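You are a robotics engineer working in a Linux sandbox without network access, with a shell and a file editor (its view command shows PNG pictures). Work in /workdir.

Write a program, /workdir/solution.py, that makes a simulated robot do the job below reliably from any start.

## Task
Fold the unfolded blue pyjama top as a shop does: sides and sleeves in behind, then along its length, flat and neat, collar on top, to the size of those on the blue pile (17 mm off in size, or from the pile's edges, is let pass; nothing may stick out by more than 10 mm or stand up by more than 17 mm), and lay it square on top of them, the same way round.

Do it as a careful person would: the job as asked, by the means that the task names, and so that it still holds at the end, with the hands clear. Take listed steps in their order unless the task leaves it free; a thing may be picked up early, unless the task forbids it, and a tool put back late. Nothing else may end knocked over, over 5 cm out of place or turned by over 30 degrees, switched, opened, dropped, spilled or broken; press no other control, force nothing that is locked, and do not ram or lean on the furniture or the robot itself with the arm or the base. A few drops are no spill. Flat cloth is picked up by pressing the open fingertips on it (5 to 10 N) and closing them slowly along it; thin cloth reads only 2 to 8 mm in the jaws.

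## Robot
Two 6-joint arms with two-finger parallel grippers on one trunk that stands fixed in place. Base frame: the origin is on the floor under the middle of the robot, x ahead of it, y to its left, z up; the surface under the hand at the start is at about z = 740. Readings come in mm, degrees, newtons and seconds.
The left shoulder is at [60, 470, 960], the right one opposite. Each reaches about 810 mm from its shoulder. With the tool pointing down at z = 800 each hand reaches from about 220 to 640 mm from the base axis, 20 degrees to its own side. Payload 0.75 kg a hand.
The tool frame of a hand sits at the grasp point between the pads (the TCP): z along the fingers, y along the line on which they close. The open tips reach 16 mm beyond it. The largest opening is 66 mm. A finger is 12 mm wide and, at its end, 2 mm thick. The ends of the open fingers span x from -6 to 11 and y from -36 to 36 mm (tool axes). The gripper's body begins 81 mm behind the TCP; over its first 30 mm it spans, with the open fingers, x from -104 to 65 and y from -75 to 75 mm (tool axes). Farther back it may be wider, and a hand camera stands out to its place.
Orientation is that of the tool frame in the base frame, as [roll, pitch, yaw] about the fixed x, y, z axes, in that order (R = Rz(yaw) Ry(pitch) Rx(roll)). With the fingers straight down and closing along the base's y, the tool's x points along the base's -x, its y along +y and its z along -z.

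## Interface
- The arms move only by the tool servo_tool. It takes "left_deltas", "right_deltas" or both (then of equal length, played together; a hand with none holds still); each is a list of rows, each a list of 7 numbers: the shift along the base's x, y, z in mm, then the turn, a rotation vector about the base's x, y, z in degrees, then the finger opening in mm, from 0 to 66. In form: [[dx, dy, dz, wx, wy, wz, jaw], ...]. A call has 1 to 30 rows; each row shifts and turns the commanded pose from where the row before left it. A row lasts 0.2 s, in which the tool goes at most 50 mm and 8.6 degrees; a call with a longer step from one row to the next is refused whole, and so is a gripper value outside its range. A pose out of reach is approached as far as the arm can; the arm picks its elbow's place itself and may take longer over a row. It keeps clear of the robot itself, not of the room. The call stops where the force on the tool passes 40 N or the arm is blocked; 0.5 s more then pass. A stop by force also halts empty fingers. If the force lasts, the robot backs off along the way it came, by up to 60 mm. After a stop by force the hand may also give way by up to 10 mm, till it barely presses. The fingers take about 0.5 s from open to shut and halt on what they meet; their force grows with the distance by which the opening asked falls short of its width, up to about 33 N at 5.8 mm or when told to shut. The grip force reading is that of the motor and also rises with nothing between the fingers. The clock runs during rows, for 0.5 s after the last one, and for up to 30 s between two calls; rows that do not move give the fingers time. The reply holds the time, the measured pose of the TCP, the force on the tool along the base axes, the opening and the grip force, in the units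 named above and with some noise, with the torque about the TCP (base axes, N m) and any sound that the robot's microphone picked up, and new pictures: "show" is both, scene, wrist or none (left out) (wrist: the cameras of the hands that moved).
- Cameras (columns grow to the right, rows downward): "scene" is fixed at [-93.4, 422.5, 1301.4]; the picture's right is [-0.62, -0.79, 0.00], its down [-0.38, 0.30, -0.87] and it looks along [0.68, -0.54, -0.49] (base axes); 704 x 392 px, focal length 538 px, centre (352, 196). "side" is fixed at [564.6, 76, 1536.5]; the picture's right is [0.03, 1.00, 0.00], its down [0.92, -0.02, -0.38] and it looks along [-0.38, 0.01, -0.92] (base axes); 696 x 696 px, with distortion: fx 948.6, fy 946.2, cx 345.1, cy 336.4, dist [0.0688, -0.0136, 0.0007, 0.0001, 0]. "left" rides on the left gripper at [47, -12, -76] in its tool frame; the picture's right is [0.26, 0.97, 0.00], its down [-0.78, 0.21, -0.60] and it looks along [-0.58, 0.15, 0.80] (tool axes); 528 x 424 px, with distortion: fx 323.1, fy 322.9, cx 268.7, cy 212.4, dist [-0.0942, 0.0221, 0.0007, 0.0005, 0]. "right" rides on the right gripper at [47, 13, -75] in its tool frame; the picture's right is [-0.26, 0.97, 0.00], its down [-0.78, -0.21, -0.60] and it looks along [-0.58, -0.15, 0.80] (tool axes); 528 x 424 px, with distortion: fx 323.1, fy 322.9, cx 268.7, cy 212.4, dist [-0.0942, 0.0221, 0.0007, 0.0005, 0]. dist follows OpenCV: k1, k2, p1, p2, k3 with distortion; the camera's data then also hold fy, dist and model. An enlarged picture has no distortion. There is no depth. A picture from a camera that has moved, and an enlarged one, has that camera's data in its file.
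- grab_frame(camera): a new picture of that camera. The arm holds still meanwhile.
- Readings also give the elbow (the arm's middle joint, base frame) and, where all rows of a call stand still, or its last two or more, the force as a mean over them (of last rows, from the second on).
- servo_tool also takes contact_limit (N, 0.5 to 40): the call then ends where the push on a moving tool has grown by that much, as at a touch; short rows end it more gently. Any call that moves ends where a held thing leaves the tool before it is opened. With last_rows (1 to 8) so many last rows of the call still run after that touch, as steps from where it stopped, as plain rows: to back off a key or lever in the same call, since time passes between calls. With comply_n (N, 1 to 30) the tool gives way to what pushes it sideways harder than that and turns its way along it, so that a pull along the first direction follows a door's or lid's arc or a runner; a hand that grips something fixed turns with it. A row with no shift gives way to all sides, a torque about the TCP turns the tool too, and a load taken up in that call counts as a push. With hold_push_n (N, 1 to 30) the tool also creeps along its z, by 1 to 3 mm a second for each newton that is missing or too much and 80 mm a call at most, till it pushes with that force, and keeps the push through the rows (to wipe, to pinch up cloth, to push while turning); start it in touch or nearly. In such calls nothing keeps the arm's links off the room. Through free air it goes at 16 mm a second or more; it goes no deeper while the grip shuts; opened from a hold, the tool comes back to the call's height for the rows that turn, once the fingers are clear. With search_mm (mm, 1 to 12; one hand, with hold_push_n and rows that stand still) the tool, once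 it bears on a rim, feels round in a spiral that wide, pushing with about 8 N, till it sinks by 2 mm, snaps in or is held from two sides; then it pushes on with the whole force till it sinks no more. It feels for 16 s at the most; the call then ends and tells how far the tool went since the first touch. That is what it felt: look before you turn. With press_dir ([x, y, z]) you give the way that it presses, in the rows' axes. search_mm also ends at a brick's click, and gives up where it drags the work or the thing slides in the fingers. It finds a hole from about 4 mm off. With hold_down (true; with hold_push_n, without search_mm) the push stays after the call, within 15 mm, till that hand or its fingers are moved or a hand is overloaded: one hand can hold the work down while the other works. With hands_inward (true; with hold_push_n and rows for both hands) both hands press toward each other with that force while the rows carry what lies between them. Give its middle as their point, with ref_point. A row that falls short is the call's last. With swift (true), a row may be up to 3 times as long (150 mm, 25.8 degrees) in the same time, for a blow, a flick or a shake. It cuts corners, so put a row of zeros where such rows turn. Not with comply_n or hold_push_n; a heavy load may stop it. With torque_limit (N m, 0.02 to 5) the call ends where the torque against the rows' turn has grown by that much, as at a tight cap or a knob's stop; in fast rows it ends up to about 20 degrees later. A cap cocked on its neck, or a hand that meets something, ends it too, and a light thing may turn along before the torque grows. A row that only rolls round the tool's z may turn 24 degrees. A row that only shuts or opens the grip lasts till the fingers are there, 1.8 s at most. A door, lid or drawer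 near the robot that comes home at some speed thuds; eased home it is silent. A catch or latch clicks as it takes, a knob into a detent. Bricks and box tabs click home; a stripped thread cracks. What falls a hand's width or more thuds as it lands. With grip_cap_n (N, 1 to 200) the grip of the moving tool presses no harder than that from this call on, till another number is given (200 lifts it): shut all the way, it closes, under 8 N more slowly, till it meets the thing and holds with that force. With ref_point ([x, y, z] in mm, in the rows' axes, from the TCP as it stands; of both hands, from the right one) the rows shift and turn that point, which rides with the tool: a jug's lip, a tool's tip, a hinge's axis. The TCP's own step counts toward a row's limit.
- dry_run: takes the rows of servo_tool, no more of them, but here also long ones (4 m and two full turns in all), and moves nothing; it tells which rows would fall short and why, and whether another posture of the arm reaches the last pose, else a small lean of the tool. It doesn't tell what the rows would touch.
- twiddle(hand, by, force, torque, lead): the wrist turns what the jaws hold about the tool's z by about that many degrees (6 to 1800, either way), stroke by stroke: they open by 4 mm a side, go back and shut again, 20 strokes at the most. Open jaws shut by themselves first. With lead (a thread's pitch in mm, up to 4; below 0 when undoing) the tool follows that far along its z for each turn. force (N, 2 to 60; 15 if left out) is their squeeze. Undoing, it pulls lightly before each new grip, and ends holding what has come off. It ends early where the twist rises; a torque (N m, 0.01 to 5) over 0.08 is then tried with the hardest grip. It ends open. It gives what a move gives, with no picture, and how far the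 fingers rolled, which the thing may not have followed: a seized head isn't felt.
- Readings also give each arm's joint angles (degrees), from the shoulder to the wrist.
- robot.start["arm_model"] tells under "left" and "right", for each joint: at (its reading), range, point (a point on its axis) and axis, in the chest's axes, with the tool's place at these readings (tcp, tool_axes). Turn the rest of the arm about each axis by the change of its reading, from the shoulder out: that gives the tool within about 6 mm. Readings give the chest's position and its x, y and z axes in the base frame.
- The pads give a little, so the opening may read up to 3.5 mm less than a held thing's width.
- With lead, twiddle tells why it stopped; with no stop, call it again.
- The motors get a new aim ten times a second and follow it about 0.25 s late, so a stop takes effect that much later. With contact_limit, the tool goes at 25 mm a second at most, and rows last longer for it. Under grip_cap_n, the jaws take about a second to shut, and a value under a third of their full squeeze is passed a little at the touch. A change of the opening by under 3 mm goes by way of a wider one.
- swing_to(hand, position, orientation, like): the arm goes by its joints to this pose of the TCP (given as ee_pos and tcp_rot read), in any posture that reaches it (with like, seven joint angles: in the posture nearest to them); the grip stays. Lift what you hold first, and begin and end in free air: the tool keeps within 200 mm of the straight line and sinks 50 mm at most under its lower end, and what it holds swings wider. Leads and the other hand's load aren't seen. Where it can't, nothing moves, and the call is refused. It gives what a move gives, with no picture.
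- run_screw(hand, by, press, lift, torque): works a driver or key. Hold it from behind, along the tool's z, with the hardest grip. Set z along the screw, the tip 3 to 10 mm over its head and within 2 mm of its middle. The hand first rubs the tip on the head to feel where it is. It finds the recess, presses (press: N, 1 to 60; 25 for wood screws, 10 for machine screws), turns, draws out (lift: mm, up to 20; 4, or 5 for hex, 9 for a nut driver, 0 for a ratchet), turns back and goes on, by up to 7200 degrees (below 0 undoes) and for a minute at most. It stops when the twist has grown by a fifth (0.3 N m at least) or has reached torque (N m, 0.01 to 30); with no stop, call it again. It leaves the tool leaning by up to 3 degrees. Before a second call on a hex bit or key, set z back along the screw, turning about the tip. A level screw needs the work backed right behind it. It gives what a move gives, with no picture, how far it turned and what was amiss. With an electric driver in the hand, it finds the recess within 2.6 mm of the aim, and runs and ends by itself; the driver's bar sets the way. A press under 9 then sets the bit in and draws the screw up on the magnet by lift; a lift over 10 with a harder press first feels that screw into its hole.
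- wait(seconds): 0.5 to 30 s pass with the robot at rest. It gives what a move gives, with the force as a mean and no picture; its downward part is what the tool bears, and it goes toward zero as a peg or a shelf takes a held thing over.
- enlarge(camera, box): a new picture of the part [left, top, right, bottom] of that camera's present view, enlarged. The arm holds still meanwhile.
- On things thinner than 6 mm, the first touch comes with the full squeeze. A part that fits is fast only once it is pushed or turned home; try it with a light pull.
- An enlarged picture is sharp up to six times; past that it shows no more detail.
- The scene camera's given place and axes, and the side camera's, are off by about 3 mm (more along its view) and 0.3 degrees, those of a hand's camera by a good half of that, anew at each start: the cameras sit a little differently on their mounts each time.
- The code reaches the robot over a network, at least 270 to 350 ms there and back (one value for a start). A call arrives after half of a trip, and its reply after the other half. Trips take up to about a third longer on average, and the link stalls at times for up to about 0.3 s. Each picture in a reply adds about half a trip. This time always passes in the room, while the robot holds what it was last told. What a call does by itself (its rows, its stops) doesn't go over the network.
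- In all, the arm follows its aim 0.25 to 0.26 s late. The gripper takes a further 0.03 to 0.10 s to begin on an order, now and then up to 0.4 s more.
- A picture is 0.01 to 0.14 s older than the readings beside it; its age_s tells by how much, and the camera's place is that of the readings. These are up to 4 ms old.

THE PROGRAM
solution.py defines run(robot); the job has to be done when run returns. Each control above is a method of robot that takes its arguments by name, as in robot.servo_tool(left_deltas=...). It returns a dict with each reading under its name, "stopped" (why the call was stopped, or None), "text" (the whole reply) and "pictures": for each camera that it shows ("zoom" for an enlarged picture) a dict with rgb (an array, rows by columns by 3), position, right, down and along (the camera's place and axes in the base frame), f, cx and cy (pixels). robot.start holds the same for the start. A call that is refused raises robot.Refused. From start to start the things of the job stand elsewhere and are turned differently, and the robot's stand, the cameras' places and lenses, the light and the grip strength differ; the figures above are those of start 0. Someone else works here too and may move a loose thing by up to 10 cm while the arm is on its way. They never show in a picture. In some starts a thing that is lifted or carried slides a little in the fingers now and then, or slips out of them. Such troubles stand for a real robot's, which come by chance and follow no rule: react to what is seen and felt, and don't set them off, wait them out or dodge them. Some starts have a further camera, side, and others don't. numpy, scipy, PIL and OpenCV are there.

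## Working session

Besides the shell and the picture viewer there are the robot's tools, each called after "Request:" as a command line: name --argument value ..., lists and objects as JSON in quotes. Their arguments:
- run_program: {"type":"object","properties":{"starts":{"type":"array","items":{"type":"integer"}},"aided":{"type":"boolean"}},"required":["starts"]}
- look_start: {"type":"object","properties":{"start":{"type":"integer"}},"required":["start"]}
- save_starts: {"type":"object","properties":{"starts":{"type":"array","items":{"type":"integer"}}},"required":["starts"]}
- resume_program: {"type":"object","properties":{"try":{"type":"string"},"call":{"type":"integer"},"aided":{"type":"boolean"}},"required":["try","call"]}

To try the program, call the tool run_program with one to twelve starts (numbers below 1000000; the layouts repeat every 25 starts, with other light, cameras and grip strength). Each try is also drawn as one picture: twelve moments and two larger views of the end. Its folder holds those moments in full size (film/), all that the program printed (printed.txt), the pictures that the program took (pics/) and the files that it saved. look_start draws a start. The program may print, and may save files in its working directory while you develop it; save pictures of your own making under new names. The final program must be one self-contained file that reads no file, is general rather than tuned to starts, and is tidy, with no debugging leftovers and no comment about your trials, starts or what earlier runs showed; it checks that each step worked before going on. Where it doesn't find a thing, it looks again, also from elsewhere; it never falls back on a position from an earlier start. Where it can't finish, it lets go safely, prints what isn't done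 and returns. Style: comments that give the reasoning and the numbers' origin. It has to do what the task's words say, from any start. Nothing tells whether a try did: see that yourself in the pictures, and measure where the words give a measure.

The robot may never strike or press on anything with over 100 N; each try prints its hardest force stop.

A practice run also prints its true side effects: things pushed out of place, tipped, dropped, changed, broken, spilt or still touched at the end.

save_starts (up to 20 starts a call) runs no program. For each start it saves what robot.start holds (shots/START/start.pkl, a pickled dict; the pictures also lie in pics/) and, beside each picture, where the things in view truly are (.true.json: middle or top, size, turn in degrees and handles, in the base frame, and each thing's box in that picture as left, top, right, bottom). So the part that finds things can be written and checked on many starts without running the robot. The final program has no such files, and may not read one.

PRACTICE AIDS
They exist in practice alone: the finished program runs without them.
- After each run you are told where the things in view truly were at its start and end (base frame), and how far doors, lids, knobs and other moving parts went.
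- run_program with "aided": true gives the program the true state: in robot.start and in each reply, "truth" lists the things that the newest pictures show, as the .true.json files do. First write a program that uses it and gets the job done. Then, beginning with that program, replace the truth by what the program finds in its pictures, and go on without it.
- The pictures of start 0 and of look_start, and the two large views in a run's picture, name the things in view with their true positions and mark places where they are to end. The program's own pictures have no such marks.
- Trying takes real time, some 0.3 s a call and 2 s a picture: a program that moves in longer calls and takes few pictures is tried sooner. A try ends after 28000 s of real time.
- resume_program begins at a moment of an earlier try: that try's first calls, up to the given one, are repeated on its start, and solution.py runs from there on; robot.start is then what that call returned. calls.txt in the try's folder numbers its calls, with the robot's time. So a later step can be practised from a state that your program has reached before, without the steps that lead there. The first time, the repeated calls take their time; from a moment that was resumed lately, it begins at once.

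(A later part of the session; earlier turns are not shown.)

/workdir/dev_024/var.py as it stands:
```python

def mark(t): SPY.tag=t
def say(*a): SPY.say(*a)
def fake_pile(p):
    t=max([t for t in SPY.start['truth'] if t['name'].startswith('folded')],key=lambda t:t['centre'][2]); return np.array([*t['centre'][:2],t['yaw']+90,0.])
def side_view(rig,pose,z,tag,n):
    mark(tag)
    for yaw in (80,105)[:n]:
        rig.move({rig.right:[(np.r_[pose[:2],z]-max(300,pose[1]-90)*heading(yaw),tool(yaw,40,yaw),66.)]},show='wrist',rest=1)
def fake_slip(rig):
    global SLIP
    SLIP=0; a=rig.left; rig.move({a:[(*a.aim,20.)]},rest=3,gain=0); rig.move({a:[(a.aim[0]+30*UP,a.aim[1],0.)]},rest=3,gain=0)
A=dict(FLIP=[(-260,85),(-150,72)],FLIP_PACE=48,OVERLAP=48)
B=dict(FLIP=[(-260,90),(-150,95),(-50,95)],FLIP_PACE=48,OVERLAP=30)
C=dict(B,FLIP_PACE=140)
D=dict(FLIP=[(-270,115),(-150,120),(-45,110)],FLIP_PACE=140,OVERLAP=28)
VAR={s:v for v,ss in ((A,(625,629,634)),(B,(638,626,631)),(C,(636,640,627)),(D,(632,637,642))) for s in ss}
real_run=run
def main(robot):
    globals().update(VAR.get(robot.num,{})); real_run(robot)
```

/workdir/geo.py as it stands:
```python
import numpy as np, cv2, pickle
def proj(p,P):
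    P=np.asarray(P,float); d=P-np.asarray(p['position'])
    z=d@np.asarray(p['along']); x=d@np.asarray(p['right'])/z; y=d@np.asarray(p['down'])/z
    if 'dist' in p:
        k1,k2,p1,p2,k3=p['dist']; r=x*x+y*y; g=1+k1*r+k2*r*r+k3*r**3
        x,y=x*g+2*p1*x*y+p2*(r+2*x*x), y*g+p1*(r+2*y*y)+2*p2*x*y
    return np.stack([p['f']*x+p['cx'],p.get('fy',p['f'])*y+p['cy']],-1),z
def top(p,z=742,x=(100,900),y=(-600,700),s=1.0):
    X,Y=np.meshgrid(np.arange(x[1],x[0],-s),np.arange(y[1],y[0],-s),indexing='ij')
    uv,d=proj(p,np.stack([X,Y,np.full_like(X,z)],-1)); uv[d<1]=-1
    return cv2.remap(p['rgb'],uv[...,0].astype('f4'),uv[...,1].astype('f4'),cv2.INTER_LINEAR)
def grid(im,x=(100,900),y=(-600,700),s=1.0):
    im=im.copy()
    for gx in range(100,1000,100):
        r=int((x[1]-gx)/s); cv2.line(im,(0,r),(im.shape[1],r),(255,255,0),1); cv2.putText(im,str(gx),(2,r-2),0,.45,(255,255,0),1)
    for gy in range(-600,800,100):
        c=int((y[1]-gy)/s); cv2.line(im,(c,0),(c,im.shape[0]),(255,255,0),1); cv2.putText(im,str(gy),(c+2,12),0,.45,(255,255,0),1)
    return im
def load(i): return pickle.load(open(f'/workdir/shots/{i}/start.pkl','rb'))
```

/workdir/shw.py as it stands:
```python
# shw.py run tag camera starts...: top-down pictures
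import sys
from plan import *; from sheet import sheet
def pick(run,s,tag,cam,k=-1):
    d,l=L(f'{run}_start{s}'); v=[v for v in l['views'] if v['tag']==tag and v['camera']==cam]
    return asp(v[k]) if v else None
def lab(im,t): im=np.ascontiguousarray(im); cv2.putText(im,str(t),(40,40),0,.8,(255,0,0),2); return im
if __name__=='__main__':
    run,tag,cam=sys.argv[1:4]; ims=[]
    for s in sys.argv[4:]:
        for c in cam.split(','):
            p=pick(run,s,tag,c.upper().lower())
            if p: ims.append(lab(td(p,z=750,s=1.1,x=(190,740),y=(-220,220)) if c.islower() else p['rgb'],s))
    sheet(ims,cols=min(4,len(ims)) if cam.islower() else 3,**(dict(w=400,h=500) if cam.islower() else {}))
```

```bash
cd /workdir && cat pv.py && cat t_pv.py && cat tmpl.py | head -60
```

```text
from shw import *
from tmpl import truth
def own(p,pose,z,r=(150,130),s=.5):
    U,V=np.meshgrid(np.arange(r[0],-r[0],-s),np.arange(r[1],-r[1],-s),indexing='ij')
    c,sn=np.cos(np.radians(pose[2])),np.sin(np.radians(pose[2]))
    P=np.stack([pose[0]+U*c-V*sn,pose[1]+U*sn+V*c,np.full_like(U,z)],-1)
    uv,d=geo.proj(p,P); im=cv2.remap(p['rgb'],uv[...,0].astype('f4'),uv[...,1].astype('f4'),cv2.INTER_LINEAR)
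    cv2.rectangle(im,(int((r[1]-94.5)/s),int((r[0]-114.5)/s)),(int((r[1]+94.5)/s),int((r[0]+114.5)/s)),(255,255,0),1)
    return im
def pilepose(s):
    t=truth(int(s)%25)[1][0]; return np.r_[t['centre'][:2],t['yaw']+90]
if __name__=='__main__':
    ims=[]
    for k in (0,1):
      for s in (107,110,124):
        ims.append(lab(own(pick('009',s,'pile0','left',k),pilepose(s),776),s))
    sheet(ims,cols=3,w=440,h=508)
import glob,re,sys,pickle,numpy as np
from tmpl import truth
np.set_printoptions(precision=1,suppress=True,linewidth=200)
E_=[];S=[]
for run in sys.argv[1:]:
  for d in sorted(glob.glob(f'runs/{run}_start*')):
    s=int(d.split('start')[1]); t=truth(s%25)[1][0]; tp=np.r_[t['centre'][:2],t['yaw']+90]
    for k,l in enumerate([l for l in open(d+'/log.txt') if l.startswith('pile [')]):
        a,b=re.findall(r'\[(.*?)\]',l)[:2]; p=np.array(a.split(),float); sh=sorted(map(float,b.split(',')))
        e=np.r_[p[:3]-tp,p[3]]; E_.append(e); S.append([sh[1],sh[1]-sh[0]])
        if abs(e[:2]).max()>4.5 or abs(e[2])>2 or sh[1]<.76 or sh[1]-sh[0]<.06: print(run,s,s%25,k,e,np.round(sh,2).tolist())
E_=np.array(E_); ok=np.abs(E_[:,2])<20; print(len(E_),'mean',E_[ok].mean(0),'sd',E_[ok].std(0)); print(np.round(np.percentile(S,[0,5,50],axis=0),2).tolist())
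from geo import *
import json,glob
def truth(i):
    th={}
    for f in glob.glob(f'shots/{i}/pics/*.true.json'):
        for t in json.load(open(f))['things']: th[(t['name'],tuple(t['centre']))]=t
    sh=[t for t in th.values() if t['name'].startswith('unf')][0]
    pl=sorted([t for t in th.values() if t['name'].startswith('fold')],key=lambda t:-t['centre'][2])
    c=np.array(sh['own_corners'])[:,:2]; hem=(c[0]+c[1])/2
    v=(c[0]-c[1])+(c[3]-c[2]); v/=np.linalg.norm(v); u=np.array([v[1],-v[0]])
    return sh,pl,hem,u,v
if __name__=='__main__':
    S=[]
    for i in range(25):
        sh,pl,hem,u,v=truth(i); p=load(i)['pictures']['side']
        U,V=np.meshgrid(np.arange(30,-480,-.5),np.arange(290,-290,-.5),indexing='ij')
        P=hem+U[...,None]*u+V[...,None]*v
        uv,d=proj(p,np.dstack([P,np.full_like(U,743)]))
        im=cv2.remap(p['rgb'],uv[...,0].astype('f4'),uv[...,1].astype('f4'),cv2.INTER_LINEAR).astype('f4')
        im[im.max(2)<70]=np.nan; S.append(im)
        if i<5: print([(np.round((np.array(q)[:2]-hem)@u),np.round((np.array(q)[:2]-hem)@v)) for q in sh['own_corners']+[sh['neck']]])
    m=np.nan_to_num(np.nanmedian(np.array(S),0)).astype(np.uint8).copy()
    for g in range(0,-480,-50): cv2.line(m,(0,(30-g)*2),(1160,(30-g)*2),(255,255,0),1); cv2.putText(m,str(g),(2,(30-g)*2-2),0,.5,(255,0,0),1)
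    for g in range(-250,260,50): cv2.line(m,((290-g)*2,0),((290-g)*2,1020),(255,255,0),1); cv2.putText(m,str(g),((290-g)*2+2,14),0,.5,(255,0,0),1)
    cv2.imwrite('pics/a.png',m[:,:,::-1])
```

```bash
cd /workdir && sed -n 236,340p dev/p5_task.py
```

```text
SLEEVE_BITE = 26.0      # deep enough for the outer finger to scoop up both layers of the cuff
FOLD_V = 90.0           # the fold line: half the pile's width, less what the roll bulges beyond it
FOLD_DU = -26.0         # the cuff is laid this much nearer the collar, which draws the side in down to the hem


def sleeve_pinch(rig, arm, top, tip):
    return Pinch(place_points([tip[0], arm.side * (tip[1] - SLEEVE_BITE), rig.eyes.table], top),
                 heading(top[2] + arm.side * 90), tool(top[2]), SLEEVE_BITE + 14)


def aim_at_sleeves(rig, top):
    """Hover over both cuffs. Gives the pinches, or None if the top has gone from under the hands."""
    views = hover(rig, {arm: sleeve_pinch(rig, arm, top, SLEEVE_TIP) for arm in rig.arms}, (90, 40))
    if misplaced(rig.eyes, views, top_outline(top)) > MOVED:
        return None
    pinches, sides = {}, np.arange(21)
    for arm in rig.arms:    # seen from so near, the sleeve's place is free of what is left of the arm's errors
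        sleeve = sides < 6 if arm.side > 0 else (sides >= 14) & (sides < 20)
        near = rig.eyes.fit([view for view in views if view.arm is arm], top_outline, top, [4, 4, 1, 0.01, 0.01],
                            gates=(15, 10, 6, 4), use=sleeve)[0]
        pinches[arm] = sleeve_pinch(rig, arm, near, SLEEVE_TIP)
    return pinches


def fold_side(rig, arm, top, tip):
    """Take the cuff over the fold line on a flat arc, so that it never lifts the body, and lay it down."""
    radius = tip[1] - SLEEVE_BITE - 2 - FOLD_V

    def on_arc(share):
        angle = np.pi * share
        along = np.interp(share, [0, 0.2, 0.5, 0.8, 1], [0, 1.5, 5, 5, FOLD_DU]) * (tip[1] - FOLD_V) / (SLEEVE_TIP[1] - FOLD_V)
        height = 8 + 10 * share + 0.6 * radius * np.sin(angle) * (1 - 0.3 * abs(np.cos(angle)))
        point = [tip[0] + along, arm.side * (FOLD_V + radius * np.cos(angle)), rig.eyes.table + height]
        return place_points(point, top), tool(top[2]), 0.0

    mark("over")   #dev
    try:
        rig.move({arm: [on_arc(share) for share in np.arange(1, 9) / 10]}, pace=40)
        rig.move({arm: [on_arc(0.9), on_arc(1.0)]}, pace=20, rest=1)
    except Stopped:
        pass    # the next look shows where the sleeve has fallen
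    (point, axes), onward = arm.aim, heading(top[2] - arm.side * 90)
    mark("open")   #dev
    # The hand goes on by half the opening, so that the finger on the sleeve's side does not push it back.
    rig.move({arm: [(point + 12 * onward, axes, 30.0)]}, pace=6, rest=1, gain=0)
    rig.move({arm: [(point + 14 * onward + 45 * UP, axes, 30.0), lookout(arm, y=220, z=900)]}, pace=40)


def outermost(rig, views, top, side):
    """Where the cloth about the sleeve reaches farthest out from the top's middle on this side: (u, v)."""
    us, vs = np.meshgrid(np.arange(-420.0, -220.0, 4.0), np.arange(60.0, 284.0, 4.0), indexing="ij")
    plan = rig.eyes.plan(views, place_points(np.dstack([us, side * vs, np.full_like(us, rig.eyes.table + 6)]), top))
    reach = 58.0 + 4.0 * ((plan > 0.5) & (np.cumsum(plan < -0.5, axis=1) == 0)).sum(axis=1)
    return float(us[reach > reach.max() - 6, 0].mean()), float(reach.max())


def find_strip(rig, guess, pile, views=None):
    strip = locate(rig, strip_outline, [*guess[:3]] + [FOLD_V + 2] * 6, [10, 10, 3] + [15] * 6, pile_outline(pile),
                   "the top with its sides folded", views)[0]
    say("strip", strip)   #dev
    return strip


def fold_sides(rig, top, pile):
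    """Fold both sides with their sleeves onto the back. Gives the strip that is left."""
    for _ in range(3):
        top = square_up(rig, top, pile)
        pinches = aim_at_sleeves(rig, top)
        if pinches:
            break
        clear_hands(rig)
        top = find_top(rig, top, pile)[0]
    else:
        raise Trouble("the top did not stay where it was laid")
    tips = {arm: SLEEVE_TIP for arm in sorted(rig.arms, key=lambda arm: arm.side * pile[1])}
    for attempt in range(4):
        if attempt:
            pinches = {arm: sleeve_pinch(rig, arm, top, tip) for arm, tip in tips.items()}
            hover(rig, pinches, (90, 40))
        missed = grip(rig, pinches, 6.0, HOLDING)       # the hand that waits its turn holds the top in place
        for arm, tip in tips.items():
            if arm not in missed:
                fold_side(rig, arm, top, tip)
        mark("survey1")   #dev
        views = survey(rig)
        tips = {arm: outermost(rig, views, top, arm.side) for arm in tips}
        say("outermost", list(tips.values()))   #dev
        # A sleeve that was missed or has slipped is taken again where it now lies. A cuff that seems
        # less than 25 mm out of place is only rucked by the pinch, and is taken just a little deeper.
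        tips = {arm: tip if np.linalg.norm(np.subtract(tip, SLEEVE_TIP)) > 25 else np.add(SLEEVE_TIP, [0, -2 - 2 * attempt])
                for arm, tip in tips.items() if tip[1] > FOLD_V + 45}
        if not tips:
            return find_strip(rig, top, pile, views)
    raise Trouble("a side could not be folded in")


# ---------------------------------------------------------------- folding along the length

SHOULDER_BITE = 25.0    # reaches past the shoulder's edge into the side that is folded over it
DRAWN_X = 185.0         # the shoulders are drawn back to here, 60 mm above the front edge of the robot's stand
# The shoulders' way from the hem and their height: low enough that the sleeves cannot swing out from
# under the upper half, and high enough that it does not drag the lower half along.
TURN_WAY = [(-265, 108), (-150, 113), (-46, 104)]
OVERLAP = 33.0          # the collar's tips go this far beyond the hem, which gives the upper half the pile's length
```

```bash
cd /workdir && cat dev/p2_vision.py dev/p3_shapes.py
```

```text
# ---------------------------------------------------------------- seeing

class View:
    """A picture, the place of its camera, and the points where blue cloth borders on the table."""

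    def __init__(self, picture, camera, arm=None):
        self.camera, self.arm = camera, arm
        self.rgb = picture["rgb"]
        self.lens = np.array([[picture["f"], 0, picture["cx"]], [0, picture.get("fy", picture["f"]), picture["cy"]],
                              [0, 0, 1.0]])
        self.dist = np.array(picture.get("dist", np.zeros(5)), float)
        self.given = (np.array(picture["position"], float),
                      np.array([picture["right"], picture["down"], picture["along"]], float).T)
        if arm is not None:     # keep a hand camera's place in the tool's frame
            self.joints = arm.joints
            tcp, axes, _ = arm.forward(self.joints)
            self.given = (axes.T @ (self.given[0] - tcp), axes.T @ self.given[1])

    def segment(self, cast):
        """Sort the pixels; cast is the ratio of blue to red that this camera gives to white."""
        smooth = cv2.GaussianBlur(self.rgb.astype(np.float32), (0, 0), 0.9)
        red, blue = smooth[..., 0] * cast, smooth[..., 2]
        # The cloth has 1.73 times as much blue as red and the table as much of each; the
        # robot's black parts stay under 58 of 255.
        self.lit = smooth.max(axis=2) > 58
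        self.cloth = cv2.morphologyEx(((blue > 1.32 * red) & self.lit).astype(np.uint8), cv2.MORPH_OPEN,
                                      np.ones((3, 3), np.uint8))
        self.bare = self.lit & (blue < 1.2 * red)
        contours = [c[:, 0] for c in cv2.findContours(self.cloth, cv2.RETR_LIST, cv2.CHAIN_APPROX_NONE)[0]
                    if len(c) > 60]
        pixels = np.vstack([c[::3] for c in contours] + [np.zeros((0, 2))]).astype(np.float32)
        along = np.vstack([(np.roll(c, -3, 0) - np.roll(c, 3, 0))[::3] for c in contours] + [np.zeros((0, 2))])
        outward = np.c_[-along[:, 1], along[:, 0]] / np.maximum(np.linalg.norm(along, axis=1), 1e-6)[:, None]
        self.edge = self.outward = np.zeros((0, 3))
        if len(pixels) == 0:
            return
        # Across a true edge the surplus of blue falls to nothing while red rises; where a
        # finger hides the cloth, red falls too. The edge is where half of the surplus is gone.
        steps = np.arange(-4.0, 5.1, 1.0)
        probe = (pixels[:, None] + steps[:, None] * outward[:, None]).astype(np.float32)
        surplus, reds = (cv2.remap(layer, probe, None, cv2.INTER_LINEAR, borderValue=0) for layer in (blue - red, red))
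        inside, outside = surplus[:, :2].mean(axis=1), surplus[:, -2:].mean(axis=1)
        good = (inside > 15) & (outside < 0.35 * inside)
        good &= (reds[:, -2:].min(axis=1) > 1.1 * reds[:, :2].mean(axis=1)) & (reds[:, 0] > 0)
        good &= reds.min(axis=1) > 0.55 * reds[:, 0]
        level = (surplus - outside[:, None]) / np.maximum(inside - outside, 1.0)[:, None]
        shift = steps[0] - 0.5 + np.clip(2.0 * level - 0.5, 0.0, 1.0).sum(axis=1)
        if good.any():
            pixels = (pixels + shift[:, None] * outward)[good]
            self.edge = self.rays(pixels)
            self.outward = self.rays(pixels + outward[good]) - self.edge

    def rays(self, pixels):
        """Directions through pixels, in the camera's axes."""
        flat = cv2.undistortPoints(np.asarray(pixels, float).reshape(-1, 1, 2), self.lens, self.dist)[:, 0]
        return np.c_[flat, np.ones(len(flat))]

    def place(self, mount):
        """Put the camera where it truly is, given the error of its mount (a shift and a turn)."""
        self.origin, self.axes = self.given[0] + mount[:3], turn(mount[3:]) @ self.given[1]
        self.frame = np.eye(3)
        if self.arm is not None:
            self.tcp, self.frame, self.jacobian = self.arm.forward(self.joints + self.arm.offset)
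            self.origin, self.axes = self.tcp + self.frame @ self.origin, self.frame @ self.axes

    def on_plane(self, rays, height):
        """Where rays meet a level plane, and their course for each mm of height."""
        ways = rays @ self.axes.T
        drift = ways / np.minimum(ways[:, 2:], -1e-3)
        return self.origin + drift * (height - self.origin[2]), drift

    def sample(self, layer, points):
        """A layer of the picture at points of the room; 0 where they are out of view."""
        local = (points - self.origin) @ self.axes
        depth = np.maximum(local[..., 2], 1e-3)
        x, y = local[..., 0] / depth, local[..., 1] / depth
        r2 = np.minimum(x * x + y * y, 4.0)
        k1, k2, p1, p2, _ = self.dist
        grow = 1 + k1 * r2 + k2 * r2 * r2
        u = self.lens[0, 0] * (x * grow + 2 * p1 * x * y + p2 * (r2 + 2 * x * x)) + self.lens[0, 2]
        v = self.lens[1, 1] * (y * grow + 2 * p2 * x * y + p1 * (r2 + 2 * y * y)) + self.lens[1, 2]
        grid = np.clip(np.stack([u, v], axis=-1), -9.0, 9999.0).astype(np.float32)
        grid[r2 >= 4.0] = -9.0
        return cv2.remap(layer, grid, None, cv2.INTER_LINEAR, borderValue=0)


def place_points(points, pose):
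    """Points of a thing's own frame in the base frame; pose is x, y and the turn in degrees."""
    points = np.array(points, float)
    points[..., :2] = points[..., :2] @ turn(pose[2] * UP)[:2, :2].T + pose[:2]
    return points


def own_points(points, pose):
    return (np.asarray(points, float)[..., :2] - pose[:2]) @ turn(pose[2] * UP)[:2, :2]


def nearest_side(ground, drift, outward, polygon, use=None):
    """For each ray the nearest side of an anticlockwise polygon that faces the same way as its edge.

    A ray meets the table at ground and lies drift farther on for each mm of height.
    Gives the side, how far along it the ray passes, its outward normal and the distance.
    """
    sides = np.roll(polygon, -1, axis=0) - polygon
    heights, sides = polygon[:, 2] + sides[:, 2] / 2, sides[:, :2]
    normals = np.c_[sides[:, 1], -sides[:, 0]] / np.linalg.norm(sides, axis=1)[:, None]
    offsets = ground[:, None] + drift[:, None] * heights[:, None] - polygon[:, :2]
    share = np.clip((offsets * sides).sum(axis=2) / (sides * sides).sum(axis=1), 0.0, 1.0)
    distance = np.linalg.norm(offsets - share[..., None] * sides, axis=2)
    distance[outward @ normals.T < 0.7 * np.linalg.norm(outward, axis=1)[:, None]] = 1e4
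    if use is not None:
        distance[:, ~use] = 1e4
    side, each = distance.argmin(axis=1), np.arange(len(ground))
    return side, share[each, side], normals[side], distance[each, side]


class Eyes:
    """Takes pictures and fits outlines to them, and with the outlines the errors of arms and cameras."""

    # How far off each thing may be: a joint's reading in degrees, a camera's mount in mm and degrees.
    JOINT_SPREAD = [1.0, 0.8, 1.0, 2.5, 2.0, 2.0]
    HAND_MOUNT_SPREAD = [1.5, 1.5, 1.5, 0.25, 0.25, 0.25]
    FIXED_MOUNT_SPREAD = [3.0, 3.0, 5.0, 0.3, 0.3, 0.3]

    def __init__(self, start, arms):
        self.arms = arms
        self.cameras = list(start["pictures"])
        self.slots, spread = {}, []
        for key, values in ([((name, "joints"), self.JOINT_SPREAD) for name in arms]
                            + [((c, "mount"), self.HAND_MOUNT_SPREAD if c in arms else self.FIXED_MOUNT_SPREAD)
                               for c in self.cameras] + [("table", [2.0])]):
            self.slots[key] = slice(len(spread), len(spread) + len(values))
            spread += values
        self.errors = np.zeros(len(spread))
        self.certainty = np.diag(np.array(spread) ** -2.0)
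        self.cast = {}
        for camera, picture in start["pictures"].items():      # the white table is the reddest thing in view
            pixels = cv2.GaussianBlur(picture["rgb"].astype(np.float32), (0, 0), 1.5).reshape(-1, 3)
            grey = pixels[np.abs(np.log((pixels[:, 2] + 1) / (pixels[:, 0] + 1))) < 0.3]
            white = grey[grey[:, 0] > np.percentile(grey[:, 0], 93)]
            self.cast[camera] = float(np.median(white[:, 2] / white[:, 0]))

    @property
    def table(self):
        return 740.0 + float(self.errors[self.slots["table"]][0])

    def views(self, reply):
        found = []
        for camera, picture in reply["pictures"].items():
            view = View(picture, camera, self.arms.get(camera))
            view.segment(self.cast[camera])
            found.append(view)
        self.place(found)
        return found

    def place(self, views):
        for name, arm in self.arms.items():
            arm.offset = self.errors[self.slots[name, "joints"]].copy()
        for view in views:
            view.place(self.errors[self.slots[view.camera, "mount"]])

    def plan(self, views, points):
        """For a grid of points: 1 where the views show cloth, -1 where bare table, 0 where neither."""
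        votes = sum(v.sample(v.cloth.astype(np.float32) - v.bare, points) for v in views)
        return np.clip(votes, -1.0, 1.0)

    def fit(self, views, outline, guess, spread, gates=(25, 12, 6, 4, 3), calibrate=False, use=None):
        """Fit the numbers of outline(numbers), corners with their heights over the table, to the views' edges.

        Gauss-Newton; edge points farther off than the gate of a round are left out.
        With calibrate, the errors of arms and cameras are fitted along and kept.
        Gives the numbers and the edge points that were matched.
        """
        guess, count = np.array(guess, float), len(self.errors)
        numbers, known = guess.copy(), self.errors.copy()
        free = slice(0 if calibrate else count, None)
        for gate in gates:
            self.place(views)
            polygon = outline(numbers)
            moves = np.stack([(outline(numbers + 0.01 * e) - polygon) / 0.01 for e in np.eye(len(numbers))], axis=-1)
            normal = np.diag(np.r_[np.zeros(count), np.array(spread, float) ** -2.0])
            normal[:count, :count] = self.certainty
            pull = normal @ np.r_[known - self.errors, guess - numbers]
            matched = [np.zeros((0, 2))]
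            for view in views:
                ground, drift = view.on_plane(view.edge, self.table)
                outward = view.on_plane(view.edge + view.outward, self.table)[0] - ground
                side, share, n, distance = nearest_side(ground[:, :2], drift[:, :2], outward[:, :2], polygon, use)
                near = distance < gate
                if near.sum() < 5:
                    continue
                ground, drift, outward, side, share, n = (a[near] for a in (ground, drift, outward, side, share, n))
                after = (side + 1) % len(polygon)
                points = ground + drift * (polygon[side, 2] * (1 - share) + polygon[after, 2] * share)[:, None]
                miss = ((points - polygon[side])[:, :2] * n).sum(axis=1)
                # How the miss changes when the ray is shifted, then when the camera is shifted and turned.
                slope = np.c_[n, -(n * drift[:, :2]).sum(axis=1)]
                rows = np.zeros((len(miss), len(pull)))
                twist = np.radians(np.cross(points - view.origin, slope))
                rows[:, self.slots[view.camera, "mount"]] = np.c_[slope @ view.frame, twist @ view.frame]
                if view.arm is not None:
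                    twist = np.radians(np.cross(points - view.tcp, slope))
                    rows[:, self.slots[view.camera, "joints"]] = np.c_[slope, twist] @ view.jacobian
                rows[:, self.slots["table"]] = -slope[:, 2:]
                moved = moves[side] * (1 - share)[:, None, None] + moves[after] * share[:, None, None]
                rows[:, count:] = -(moved * slope[..., None]).sum(axis=1)
                # A point is good to about a pixel, and to the cloth's thickness where seen at a slant. Its
                # neighbours share its error, so a picture counts as no more than 40 independent points.
                error2 = 0.5 + (outward * outward).sum(axis=1) * 0.5 + 2.0 * slope[:, 2] ** 2
                weight = (1 - (distance[near] / gate) ** 2) ** 2 / error2 * min(0.4, 40.0 / len(miss))
                normal += rows.T @ (rows * weight[:, None])
                pull -= rows.T @ (miss * weight)
                matched.append(points[:, :2])
            covariance = np.linalg.inv(normal[free, free])
            step = covariance @ pull[free]
            numbers += step[-len(numbers):]
            if calibrate:
                self.errors += step[:count]
        if calibrate:
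            self.certainty = np.linalg.inv(covariance[:count, :count])
        self.place(views)
        return numbers, np.vstack(matched)


# ---------------------------------------------------------------- the top's shape

# The left half of a short-sleeved top, in its own frame: the origin is the middle of the hem and
# the collar lies toward -x. Hem corner, armpit, the cuff's two ends (the outer one is blunt),
# shoulder, the collar's foot and tip, and the neckline. The fit scales it to the top that is seen.
HALF_TOP = np.array([(0, 166), (-263, 166), (-247, 202.5), (-339, 260), (-348, 251), (-381, 196.5), (-410, 140),
                     (-440, 64), (-451, 53), (-438, 32), (-434, 0)], float)
FLAT_HEIGHT = 4.0       # of the flat top's edge over the table


def top_outline(numbers):
    """numbers: x, y, turn, and by how many percent the top is longer and wider than HALF_TOP."""
    whole = np.vstack([HALF_TOP, HALF_TOP[-2::-1] * [1, -1]])
    return place_points(np.c_[whole * (1 + numbers[3:5] / 100.0), np.full(len(whole), FLAT_HEIGHT)], numbers)


def table_grid(height, cell, x=(100.0, 800.0), y=(-560.0, 720.0)):
    xs, ys = np.meshgrid(np.arange(*x, cell), np.arange(*y, cell), indexing="ij")
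    return np.dstack([xs, ys, np.full_like(xs, height)])


def search(eyes, views, outline, ignore=None, turns=range(-180, 180, 5)):
    """A rough pose of an outline: it is slid and turned over the plan of the table.

    Cloth counts for a pose just inside the outline and against it just outside; the
    middle is left out, as a print may be white. Cloth within the polygon ignore is left out too.
    """
    cell, reach, band = 8.0, 44, np.ones((9, 9), np.uint8)
    grid = table_grid(eyes.table + outline[:, 2].mean(), cell)
    plan = eyes.plan(views, grid)
    if ignore is not None:
        cv2.fillPoly(plan, [np.round((ignore[:, :2] - grid[0, 0, :2]) / cell)[:, ::-1].astype(np.int32)], 0.0)
    plan, middle = np.pad(plan, reach), (outline.max(axis=0) + outline.min(axis=0)) / 2
    best = (-np.inf, None)
    for angle in turns:
        origin = -place_points(middle, [0, 0, angle])[:2]
        corners = place_points(outline, [*origin, angle])[:, 1::-1] / cell + reach
        shape = cv2.fillPoly(np.zeros((2 * reach + 1,) * 2, np.float32), [np.round(corners).astype(np.int32)], 1.0)
        score = cv2.matchTemplate(plan, 2 * shape - cv2.erode(shape, band) - cv2.dilate(shape, band), cv2.TM_CCORR)
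        row, column = np.unravel_index(score.argmax(), score.shape)
        if score[row, column] > best[0]:
            best = (score[row, column], np.r_[grid[row, column, :2] + origin, angle])
    return best[1]


def marks_along(outline):
    """Points every 5 mm or so along an anticlockwise outline, and the outward direction at each."""
    marks, normals = [], []
    for start, end in zip(outline, np.roll(outline, -1, axis=0)):
        count, normal = int(np.linalg.norm(end - start) / 5.0) + 1, np.cross(end - start, UP)
        marks.append(np.linspace(start, end, count, endpoint=False))
        normals.append(np.tile(normal / np.linalg.norm(normal), (count, 1)))
    return np.vstack(marks), np.vstack(normals)


def coverage(outline, matched):
    """The share of an outline's length along which edge points were found."""
    if len(matched) == 0:
        return 0.0
    marks = marks_along(outline)[0]
    return float((np.linalg.norm(marks[:, None, :2] - matched, axis=2).min(axis=1) < 8.0).mean())


MOVED = 0.15        # misplaced() is next to nothing for a flat thing in its place, and a sixth once it is 20 mm off


def misplaced(eyes, views, outline):
    """The share of the probes in view, 12 mm inside and outside an outline, that show table for cloth or cloth for table."""
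    marks, normals = marks_along(outline + eyes.table * UP)
    votes = eyes.plan(views, np.stack([marks - 12.0 * normals, marks + 12.0 * normals])) * [[1], [-1]]
    return float((votes < -0.5).sum() / max(20, (np.abs(votes) > 0.5).sum()))


ROLL_HEIGHT = 11.0      # a fold rolls to about twice this height, and is widest half-way up


def shoulder_line(half_width):
    """How far from the hem the shoulder's edge lies at this distance from the middle."""
    return float(np.interp(half_width, HALF_TOP[7:4:-1, 1], HALF_TOP[7:4:-1, 0]))


def strip_outline(numbers):
    """The top with its sides folded in: x, y, turn, then the half-widths at hem, middle and shoulder, left and right."""
    halves = []
    for side, (hem, middle, shoulder) in ((1, numbers[3:6]), (-1, numbers[6:9])):
        half = np.array([(0, hem - 30, FLAT_HEIGHT), (0, hem, ROLL_HEIGHT), (-200, middle, ROLL_HEIGHT),
                         (shoulder_line(shoulder), shoulder, ROLL_HEIGHT)]
                        + [(u, v, FLAT_HEIGHT) for u, v in HALF_TOP[7:]])
        halves.append(half * [1, side, 1])
    return place_points(np.vstack([halves[0], halves[1][-2::-1]]), numbers)


def lower_outline(numbers):
    """The hem's end of that strip: x, y, turn, and the half-widths at the hem and 170 mm from it."""
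    half = np.array([(0, numbers[3] - 30, FLAT_HEIGHT), (0, numbers[3], ROLL_HEIGHT), (-170, numbers[4], ROLL_HEIGHT)])
    return place_points(np.vstack([half, half[::-1] * [1, -1, 1]]), numbers)


def packet_outline(numbers, base=0.0):
    """A folded top, its collar toward +x: x, y and turn of its middle, length and width."""
    end, side = numbers[3] / 2, numbers[4] / 2
    tip = HALF_TOP[:, 0].min()
    half = np.array([(end + tip - u, v, 14.0) for u, v in HALF_TOP[:6:-1]]
                    + [(end + tip - shoulder_line(side), side, 18.0), (-end + 12, side, 18.0), (-end, side - 25, 16.0)])
    return place_points(np.vstack([half, half[:0:-1] * [1, -1, 1]]) + base * UP, numbers)


def collar_outline(numbers):
    """The collar's end of a folded top, which lies on the table: x, y and turn of the neckline's middle, half-width."""
    neck, side = HALF_TOP[-1, 0], numbers[3]
    half = np.array([(neck - u, v, 5.0) for u, v in HALF_TOP[:6:-1]]
                    + [(neck - shoulder_line(side), side, 8.0), (-32, side, 12.0)])
    return place_points(np.vstack([half, half[:0:-1] * [1, -1, 1]]), numbers)


FOLDED = np.array([229.0, 189.0])       # length and width of the tops on the pile
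PILE_HEIGHT = 42.0                      # two of them
# The left half of a top on the pile, seen from above: neckline, collar, shoulder, side and fold.
HALF_FOLDED = np.array([(96, 0), (99, 28), (108, 51), (97, 61), (88, 88), (-98, 88), (-109, 72), (-114, 35)], float)


def pile_outline(numbers):
    """numbers: x, y and turn of the upper top, its collar toward +x, and by how many percent it is larger."""
    whole = np.vstack([HALF_FOLDED, HALF_FOLDED[:0:-1] * [1, -1]]) * (1 + numbers[3] / 100.0)
    return place_points(np.c_[whole, np.full(len(whole), PILE_HEIGHT - 8.0)], numbers)
```

```bash
cd /workdir && cat dev/p1_arm.py dev/p4_motion.py dev/var.py dev/dbg.py; cat shw.py
```

```text
import numpy as np
import cv2
from scipy.spatial.transform import Rotation

UP = np.array([0.0, 0.0, 1.0])
TIP = 16.0            # the fingertips reach this far beyond the TCP
WIDE_OPEN = 66.0


class Trouble(Exception):
    """A step that could not be done; the text says which."""


class Stopped(Trouble):
    """The robot ended a move early: it met something, or what it held has left the fingers."""


def turn(rotvec_deg):
    return Rotation.from_rotvec(rotvec_deg, degrees=True).as_matrix()


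def turn_of(matrix):
    return Rotation.from_matrix(matrix).as_rotvec(degrees=True)


def heading(angle_deg):
    """The level unit vector with this angle from the base's x."""
    return np.array([np.cos(np.radians(angle_deg)), np.sin(np.radians(angle_deg)), 0.0])


def angle_of(vector):
    return float(np.degrees(np.arctan2(vector[1], vector[0])))


def wrap(angle_deg):
    return (angle_deg + 180.0) % 360.0 - 180.0


def tool(yaw=0.0, lean=0.0, toward=0.0):
    """Tool axes: fingers down and closing along y, turned by yaw, then the tips leaned toward a heading."""
    return turn(lean * heading(toward - 90.0)) @ turn(yaw * UP) @ np.diag([-1.0, 1.0, -1.0])


class Arm:
    """One arm: its kinematics, the errors of its readings, and the command it was last given.

    The motors' readings are off by a fixed angle in each joint, which the
    calibration finds. All planning is in true poses of the point between the
    fingertips; this class turns those into the rows of servo_tool.
    """

    JOINTS = [0, 1, 3, 4, 5, 6]     # the third entry of the readings is a dummy
    HAND = 216.0                    # from the wrist's joint to the fingertips, by the arm's model
    REACH = 586.0                   # of the wrist: 606 stretched, but the shoulder's range ends before that
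    # Measured in free air: friction leaves each joint LAG degrees behind its command, and the
    # arm's weight adds SAG. Both grow with each mm that the hand reaches out from the joint.
    LAG = np.array([0.15, 0.34, 0.44, 0.08, 0.22, 0.17])
    LAG_PER_MM = np.array([0.0, 0.0016, 0.0, 0.0, 0.0, 0.0])
    SAG = np.array([0.0, 0.2, -0.36, 0.0, 0.0, 0.0])
    SAG_PER_MM = np.array([0.0, 0.0032, 0.0, 0.003, 0.0, 0.0])

    def __init__(self, name, start):
        self.name = name
        self.side = 1.0 if name == "left" else -1.0
        model, chest = start["arm_model"][name], np.array(start["chest position"])
        self.at = np.array(model["at"])[self.JOINTS]
        axis = np.array(model["axis"])[self.JOINTS]
        self.axis = axis / np.linalg.norm(axis, axis=1)[:, None]
        self.point = np.array(model["point"])[self.JOINTS] + chest
        self.limits = np.array(model["range"])[self.JOINTS].T
        self.tcp0 = np.array(model["tcp"]) + chest
        self.axes0 = Rotation.from_matrix(np.array(model["tool_axes"]).T).as_matrix()
        self.shoulder = self.point[1]
        self.offset = np.zeros(6)       # true joint angles less read ones
        self.drag = np.zeros(6)         # -1..1: the way each joint last moved
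        self.jaw = WIDE_OPEN
        self.read(start)
        self.reset_command()

    def forward(self, joints):
        """TCP, tool axes and Jacobian (mm and degrees per degree)."""
        rot, shift, axes, points = np.eye(3), np.zeros(3), [], []
        for axis, point, step in zip(self.axis, self.point, turn(self.axis * (joints - self.at)[:, None])):
            axes.append(rot @ axis)
            points.append(rot @ point + shift)
            shift = shift + rot @ (point - step @ point)
            rot = rot @ step
        tcp, axes = rot @ self.tcp0 + shift, np.array(axes)
        return tcp, rot @ self.axes0, np.vstack([np.radians(np.cross(axes, tcp - np.array(points))).T, axes.T])

    def inverse(self, tcp, axes, joints):
        """Joint angles for a pose, by damped Newton steps from a guess, and what is left of the error."""
        weight = np.array([1.0, 1.0, 1.0, 3.0, 3.0, 3.0])     # a degree counts as 3 mm, the hand being 200 mm long
        for _ in range(30):
            place, rot, jacobian = self.forward(joints)
            error = np.r_[tcp - place, turn_of(axes @ rot.T)] * weight
            if np.abs(error).max() < 0.03:
                break
            jacobian = jacobian * weight[:, None]
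            step = np.linalg.solve(jacobian.T @ jacobian + 0.01 * np.eye(6), jacobian.T @ error)
            joints = np.clip(joints + step / max(1.0, np.abs(step).max() / 15.0), *self.limits)
        return joints, float(np.linalg.norm(error))

    def within_reach(self, tip, axes, toward=None):
        """These tool axes, the tips leaned away from the shoulder (or toward a heading) as far as the reach demands."""
        toward = angle_of(tip - self.shoulder) if toward is None else toward
        for lean in range(60):
            leaned = turn(lean * heading(toward - 90.0)) @ axes
            if np.linalg.norm(tip - self.shoulder - self.HAND * leaned[:, 2]) < self.REACH:
                break
        return leaned

    def read(self, reply):
        self.joints = np.array(reply[self.name + "_joint angles"])[self.JOINTS]
        self.gap = reply[self.name + "_finger_gap"]
        self.force = np.array(reply[self.name + "_force"])

    def pose(self):
        """The true point between the fingertips and the true tool axes."""
        tcp, axes, _ = self.forward(self.joints + self.offset)
        return tcp + TIP * axes[:, 2], axes

    def lead(self, joints):
        """By how many degrees the command has to run ahead of these joint angles."""
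        levers = np.degrees(self.forward(joints)[2][2])
        return (self.LAG + self.LAG_PER_MM * np.abs(levers)) * self.drag + self.SAG + self.SAG_PER_MM * levers

    def rows(self, path, stride=1.0):
        """Rows for a path of (tip, axes, jaw), the command running ahead by each joint's lag."""
        rows, joints = [], self.joints
        for tip, axes, jaw in path:
            goal = self.inverse(tip - TIP * axes[:, 2], axes, joints + self.offset)[0] - self.offset
            self.drag = np.clip(self.drag + (goal - joints) / 0.3, -1.0, 1.0)
            joints = goal
            place, rot, _ = self.forward(joints + self.lead(joints))
            shift, spin = place - self.command[0], turn_of(rot @ self.command[1].T)
            share = stride / max(stride, np.linalg.norm(shift) / 49.5, np.linalg.norm(spin) / 8.5)    # a row's limits
            self.command = (self.command[0] + share * shift, turn(share * spin) @ self.command[1])
            self.aim, self.jaw = (tip, axes), float(np.clip(jaw, 0.0, WIDE_OPEN))
            rows.append([*(share * shift).tolist(), *(share * spin).tolist(), self.jaw])
        return rows

    def learn(self, gain):
        """After a move through free air, the arm's place shows where the robot's command truly is."""
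        place, rot, _ = self.forward(self.joints + self.lead(self.joints))
        gains = np.array([gain, gain, 1.0 if self.unsure else gain])      # unsure: the robot has changed its height
        self.command = (self.command[0] + gains * (place - self.command[0]),
                        turn(gain * turn_of(rot @ self.command[1].T)) @ self.command[1])
        self.unsure = False

    def reset_command(self):
        """At the start and after a stop, the command is where the arm stands."""
        self.command = self.forward(self.joints + self.lead(self.joints))[:2]
        self.aim, self.unsure = self.pose(), True


# ---------------------------------------------------------------- moving

class Rig:
    """The robot with its two arms and its eyes."""

    def __init__(self, robot):
        self.robot = robot
        self.left, self.right = Arm("left", robot.start), Arm("right", robot.start)
        self.arms = [self.left, self.right]
        self.eyes = Eyes(robot.start, {arm.name: arm for arm in self.arms})

    def take(self, reply):
        if "left_joint angles" in reply:
            for arm in self.arms:
                arm.read(reply)
        return self.eyes.views(reply)

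    def grab(self, *cameras):
        return [view for camera in cameras if camera in self.eyes.cameras
                for view in self.take(self.robot.grab_frame(camera=camera))]

    @staticmethod
    def paths(ways, pace):
        """One pose a row through each arm's waypoints (tip, axes, jaw); the arms pass them together."""
        paths = {arm: [] for arm in ways}
        now = {arm: (*arm.aim, arm.jaw) for arm in ways}
        for k in range(max(len(way) for way in ways.values())):
            goals = {arm: way[min(k, len(way) - 1)] for arm, way in ways.items()}
            goals = {arm: (tip, arm.within_reach(tip, axes), jaw) for arm, (tip, axes, jaw) in goals.items()}
            spins = {arm: turn_of(goals[arm][1] @ now[arm][1].T) for arm in ways}
            count = int(np.ceil(max(max(np.linalg.norm(goals[arm][0] - now[arm][0]) / pace,
                                        np.linalg.norm(spins[arm]) / 7.0, 1.0) for arm in ways) - 0.05))
            for arm, (tip, _, jaw) in goals.items():
                tip0, axes0, jaw0 = now[arm]
                paths[arm] += [(tip0 + (tip - tip0) * s, turn(spins[arm] * s) @ axes0, jaw)
                               for s in np.arange(1, count + 1) / count]
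            now = goals
        return paths

    @staticmethod
    def check(reply, arms):
        if reply["stopped"]:
            for arm in arms:
                arm.reset_command()
            raise Stopped("a move was stopped: " + reply["stopped"])

    def move(self, ways, pace=42.0, show="none", rest=0, gain=0.5):
        """Go through the waypoints at pace mm a row, rest for some rows, and give the views asked for."""
        swift = pace > 50.0
        paths = {arm: path + path[-1:] * rest for arm, path in self.paths(ways, pace).items()}
        rows = {arm: arm.rows(path, 3.0 if swift else 1.0) for arm, path in paths.items()}
        count = len(next(iter(rows.values())))
        for first in range(0, count, 30):
            reply = self.robot.servo_tool(show=show if first + 30 >= count else "none", swift=swift,
                                          **{arm.name + "_deltas": r[first:first + 30] for arm, r in rows.items()})
            views = self.take(reply)
            self.check(reply, ways)
        for arm in ways if gain else ():
            arm.learn(gain)
        return views

    def press(self, paths, force):
        """Follow paths of (tip, axes, jaw), one pose a row, while the tools press down with this force.

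        Only the steps from each path's first pose on count, so the hands go on from where they are.
        """
        rows = {}
        for arm, path in paths.items():
            tcps = [tip - TIP * axes[:, 2] for tip, axes, _ in path]
            rows[arm.name + "_deltas"] = [[*(tcps[k] - tcps[k - 1]).tolist(), *turn_of(path[k][1] @ path[k - 1][1].T).tolist(),
                                           float(path[k][2])] for k in range(1, len(path))]
            arm.command = (arm.command[0] + tcps[-1] - tcps[0], path[-1][1] @ path[0][1].T @ arm.command[1])
            arm.jaw = float(path[-1][2])
        reply = self.robot.servo_tool(hold_push_n=force, press_dir=[0, 0, -1], show="none", **rows)
        self.take(reply)
        self.check(reply, paths)
        for arm, path in paths.items():
            # The robot has sunk the command by itself: some 1.5 mm for each newton, the joints being soft.
            arm.drag[1], arm.unsure = 1.0, True
            arm.command[0][2] = arm.forward(arm.joints + arm.lead(arm.joints))[0][2] - 1.5 * force
            arm.aim = arm.pose()

def mark(t): SPY.tag=t
def say(*a): SPY.say(*a)
def side_view(rig,pose,z,tag,n):
    mark(tag)
    for yaw in (80,105)[:n]:
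        rig.move({rig.right:[(np.r_[pose[:2],z]-max(300,pose[1]-90)*heading(yaw),tool(yaw,40,yaw),66.)]},show='wrist',rest=1)
def fake_slip(rig):
    global SLIP
    SLIP=0; a=rig.left; rig.move({a:[(*a.aim,20.)]},rest=3,gain=0); rig.move({a:[(a.aim[0]+30*UP,a.aim[1],0.)]},rest=3,gain=0)
VAR={}
real_run=run
def main(robot):
    globals().update(VAR.get(robot.num,{})); real_run(robot)


import os, pickle, time, traceback
np.set_printoptions(precision=1, suppress=True, linewidth=200)
class Spy:
    """development only: logs calls and views"""
    def __init__(s, robot):
        s.r=robot; s.start=robot.start; s.Refused=robot.Refused; s.f=open('log.txt','w'); s.t0=time.time(); s.tag=''; s.views=[]; s.truths=[]; s.joints=[]; s.last=robot.start; s.n=0
        s.num=int(os.getcwd().split('start')[-1].split('_')[0]) if 'start' in os.getcwd() else 0
    def say(s,*a): print(*a,file=s.f,flush=True)
    def __getattr__(s,name):
        def f(**kw):
            s.last=getattr(s.r,name)(**kw); s.n+=1; s.kw=kw; s.name=name; return s.last
        return f
def spy_on(robot):
    global SPY
    SPY=Spy(robot); take=Rig.take
    def take2(rig,reply):
        v=take(rig,reply); s=SPY
        import sys
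        fr=sys._getframe(1); names=[]
        while fr and len(names)<1:
            if fr.f_code.co_name not in('move','press','grab','<listcomp>','take2'): names.append(fr.f_code.co_name)
            fr=fr.f_back
        line=f"#{s.n} {reply.get('time_s',0):.1f}s rt{time.time()-s.t0:.0f} {names[0]} {s.tag}"
        for a in rig.arms:
            if a.name+'_deltas' in getattr(s,'kw',{}):
                s.joints.append(dict(n=s.n,tag=s.tag,arm=a.name,q=a.joints.copy(),cmd=a.command,qc=a.inverse(*a.command,a.joints)[0],drag=a.drag.copy(),bias=np.zeros(6),unsure=a.unsure,press='hold_push_n' in s.kw,F=a.force,T=reply.get(a.name+'_wrist_torque'),J=a.forward(a.joints)[2]))
                p,R=a.pose(); line+=f" | {a.name[0]} {p} e={p-a.aim[0]} F={a.force} gap={a.gap}"
        if reply.get('stopped'): line+=' STOP '+reply['stopped'][:80]
        if s.name!='grab_frame': s.say(line)
        for tl in (reply.get('text') or '').split('\n'):
            if any(w in tl for w in ('short','reach','thud','itself')): s.say('   TEXT',tl[:300])
        for w in v: s.views.append((s.n,s.tag or names[0],w))
        for t in reply.get('truth') or []:
            if t['name'].startswith('unf') and getattr(s,'lt',None)!=t.get('own_corners'):
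                s.lt=t.get('own_corners'); s.say('   truth',np.array(t['own_corners']).astype(int).tolist(),'neck',t['neck'],'top',t['top_z'],'open',t['lies_open'])
            s.truths.append((s.n,s.tag,t))
        s.rig=rig
        return v
    Rig.take=take2
    return SPY
def spy_save():
    s=SPY
    if not hasattr(s,'rig'): return
    s.rig.eyes.place([w for _,_,w in s.views])
    pickle.dump(dict(joints=s.joints,truths=s.truths,errors=s.rig.eyes.errors,certainty=s.rig.eyes.certainty,cast=s.rig.eyes.cast,extra=getattr(s,'__dict__').get('extra'),
       views=[dict(n=n,tag=t,camera=w.camera,rgb=w.rgb,origin=w.origin,axes=w.axes,lens=w.lens,dist=w.dist,given=w.given,joints=getattr(w,'joints',None)) for n,t,w in s.views]),open('log.pkl','wb'))
def run(robot):
    spy=spy_on(robot)
    try: main(spy)
    except Exception: spy.say(traceback.format_exc()); print(traceback.format_exc()[-300:])
    finally: spy_save()
# shw.py run tag camera starts...: top-down pictures
import sys
from plan import *; from sheet import sheet
def pick(run,s,tag,cam,k=-1):
    d,l=L(f'{run}_start{s}'); v=[v for v in l['views'] if v['tag']==tag and v['camera']==cam]
    return asp(v[k]) if v else None
def lab(im,t): im=np.ascontiguousarray(im); cv2.putText(im,str(t),(40,40),0,.8,(255,0,0),2); return im
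if __name__=='__main__':
    run,tag,cam=sys.argv[1:4]; ims=[]
    for s in sys.argv[4:]:
        for c in cam.split(','):
            p=pick(run,s,tag,c.upper().lower())
            if p: ims.append(lab(td(p,z=750,s=1.1,x=(190,740),y=(-220,220)) if c.islower() else p['rgb'],s))
    sheet(ims,cols=min(4,len(ims)) if cam.islower() else 3,**(dict(w=400,h=500) if cam.islower() else {}))
```

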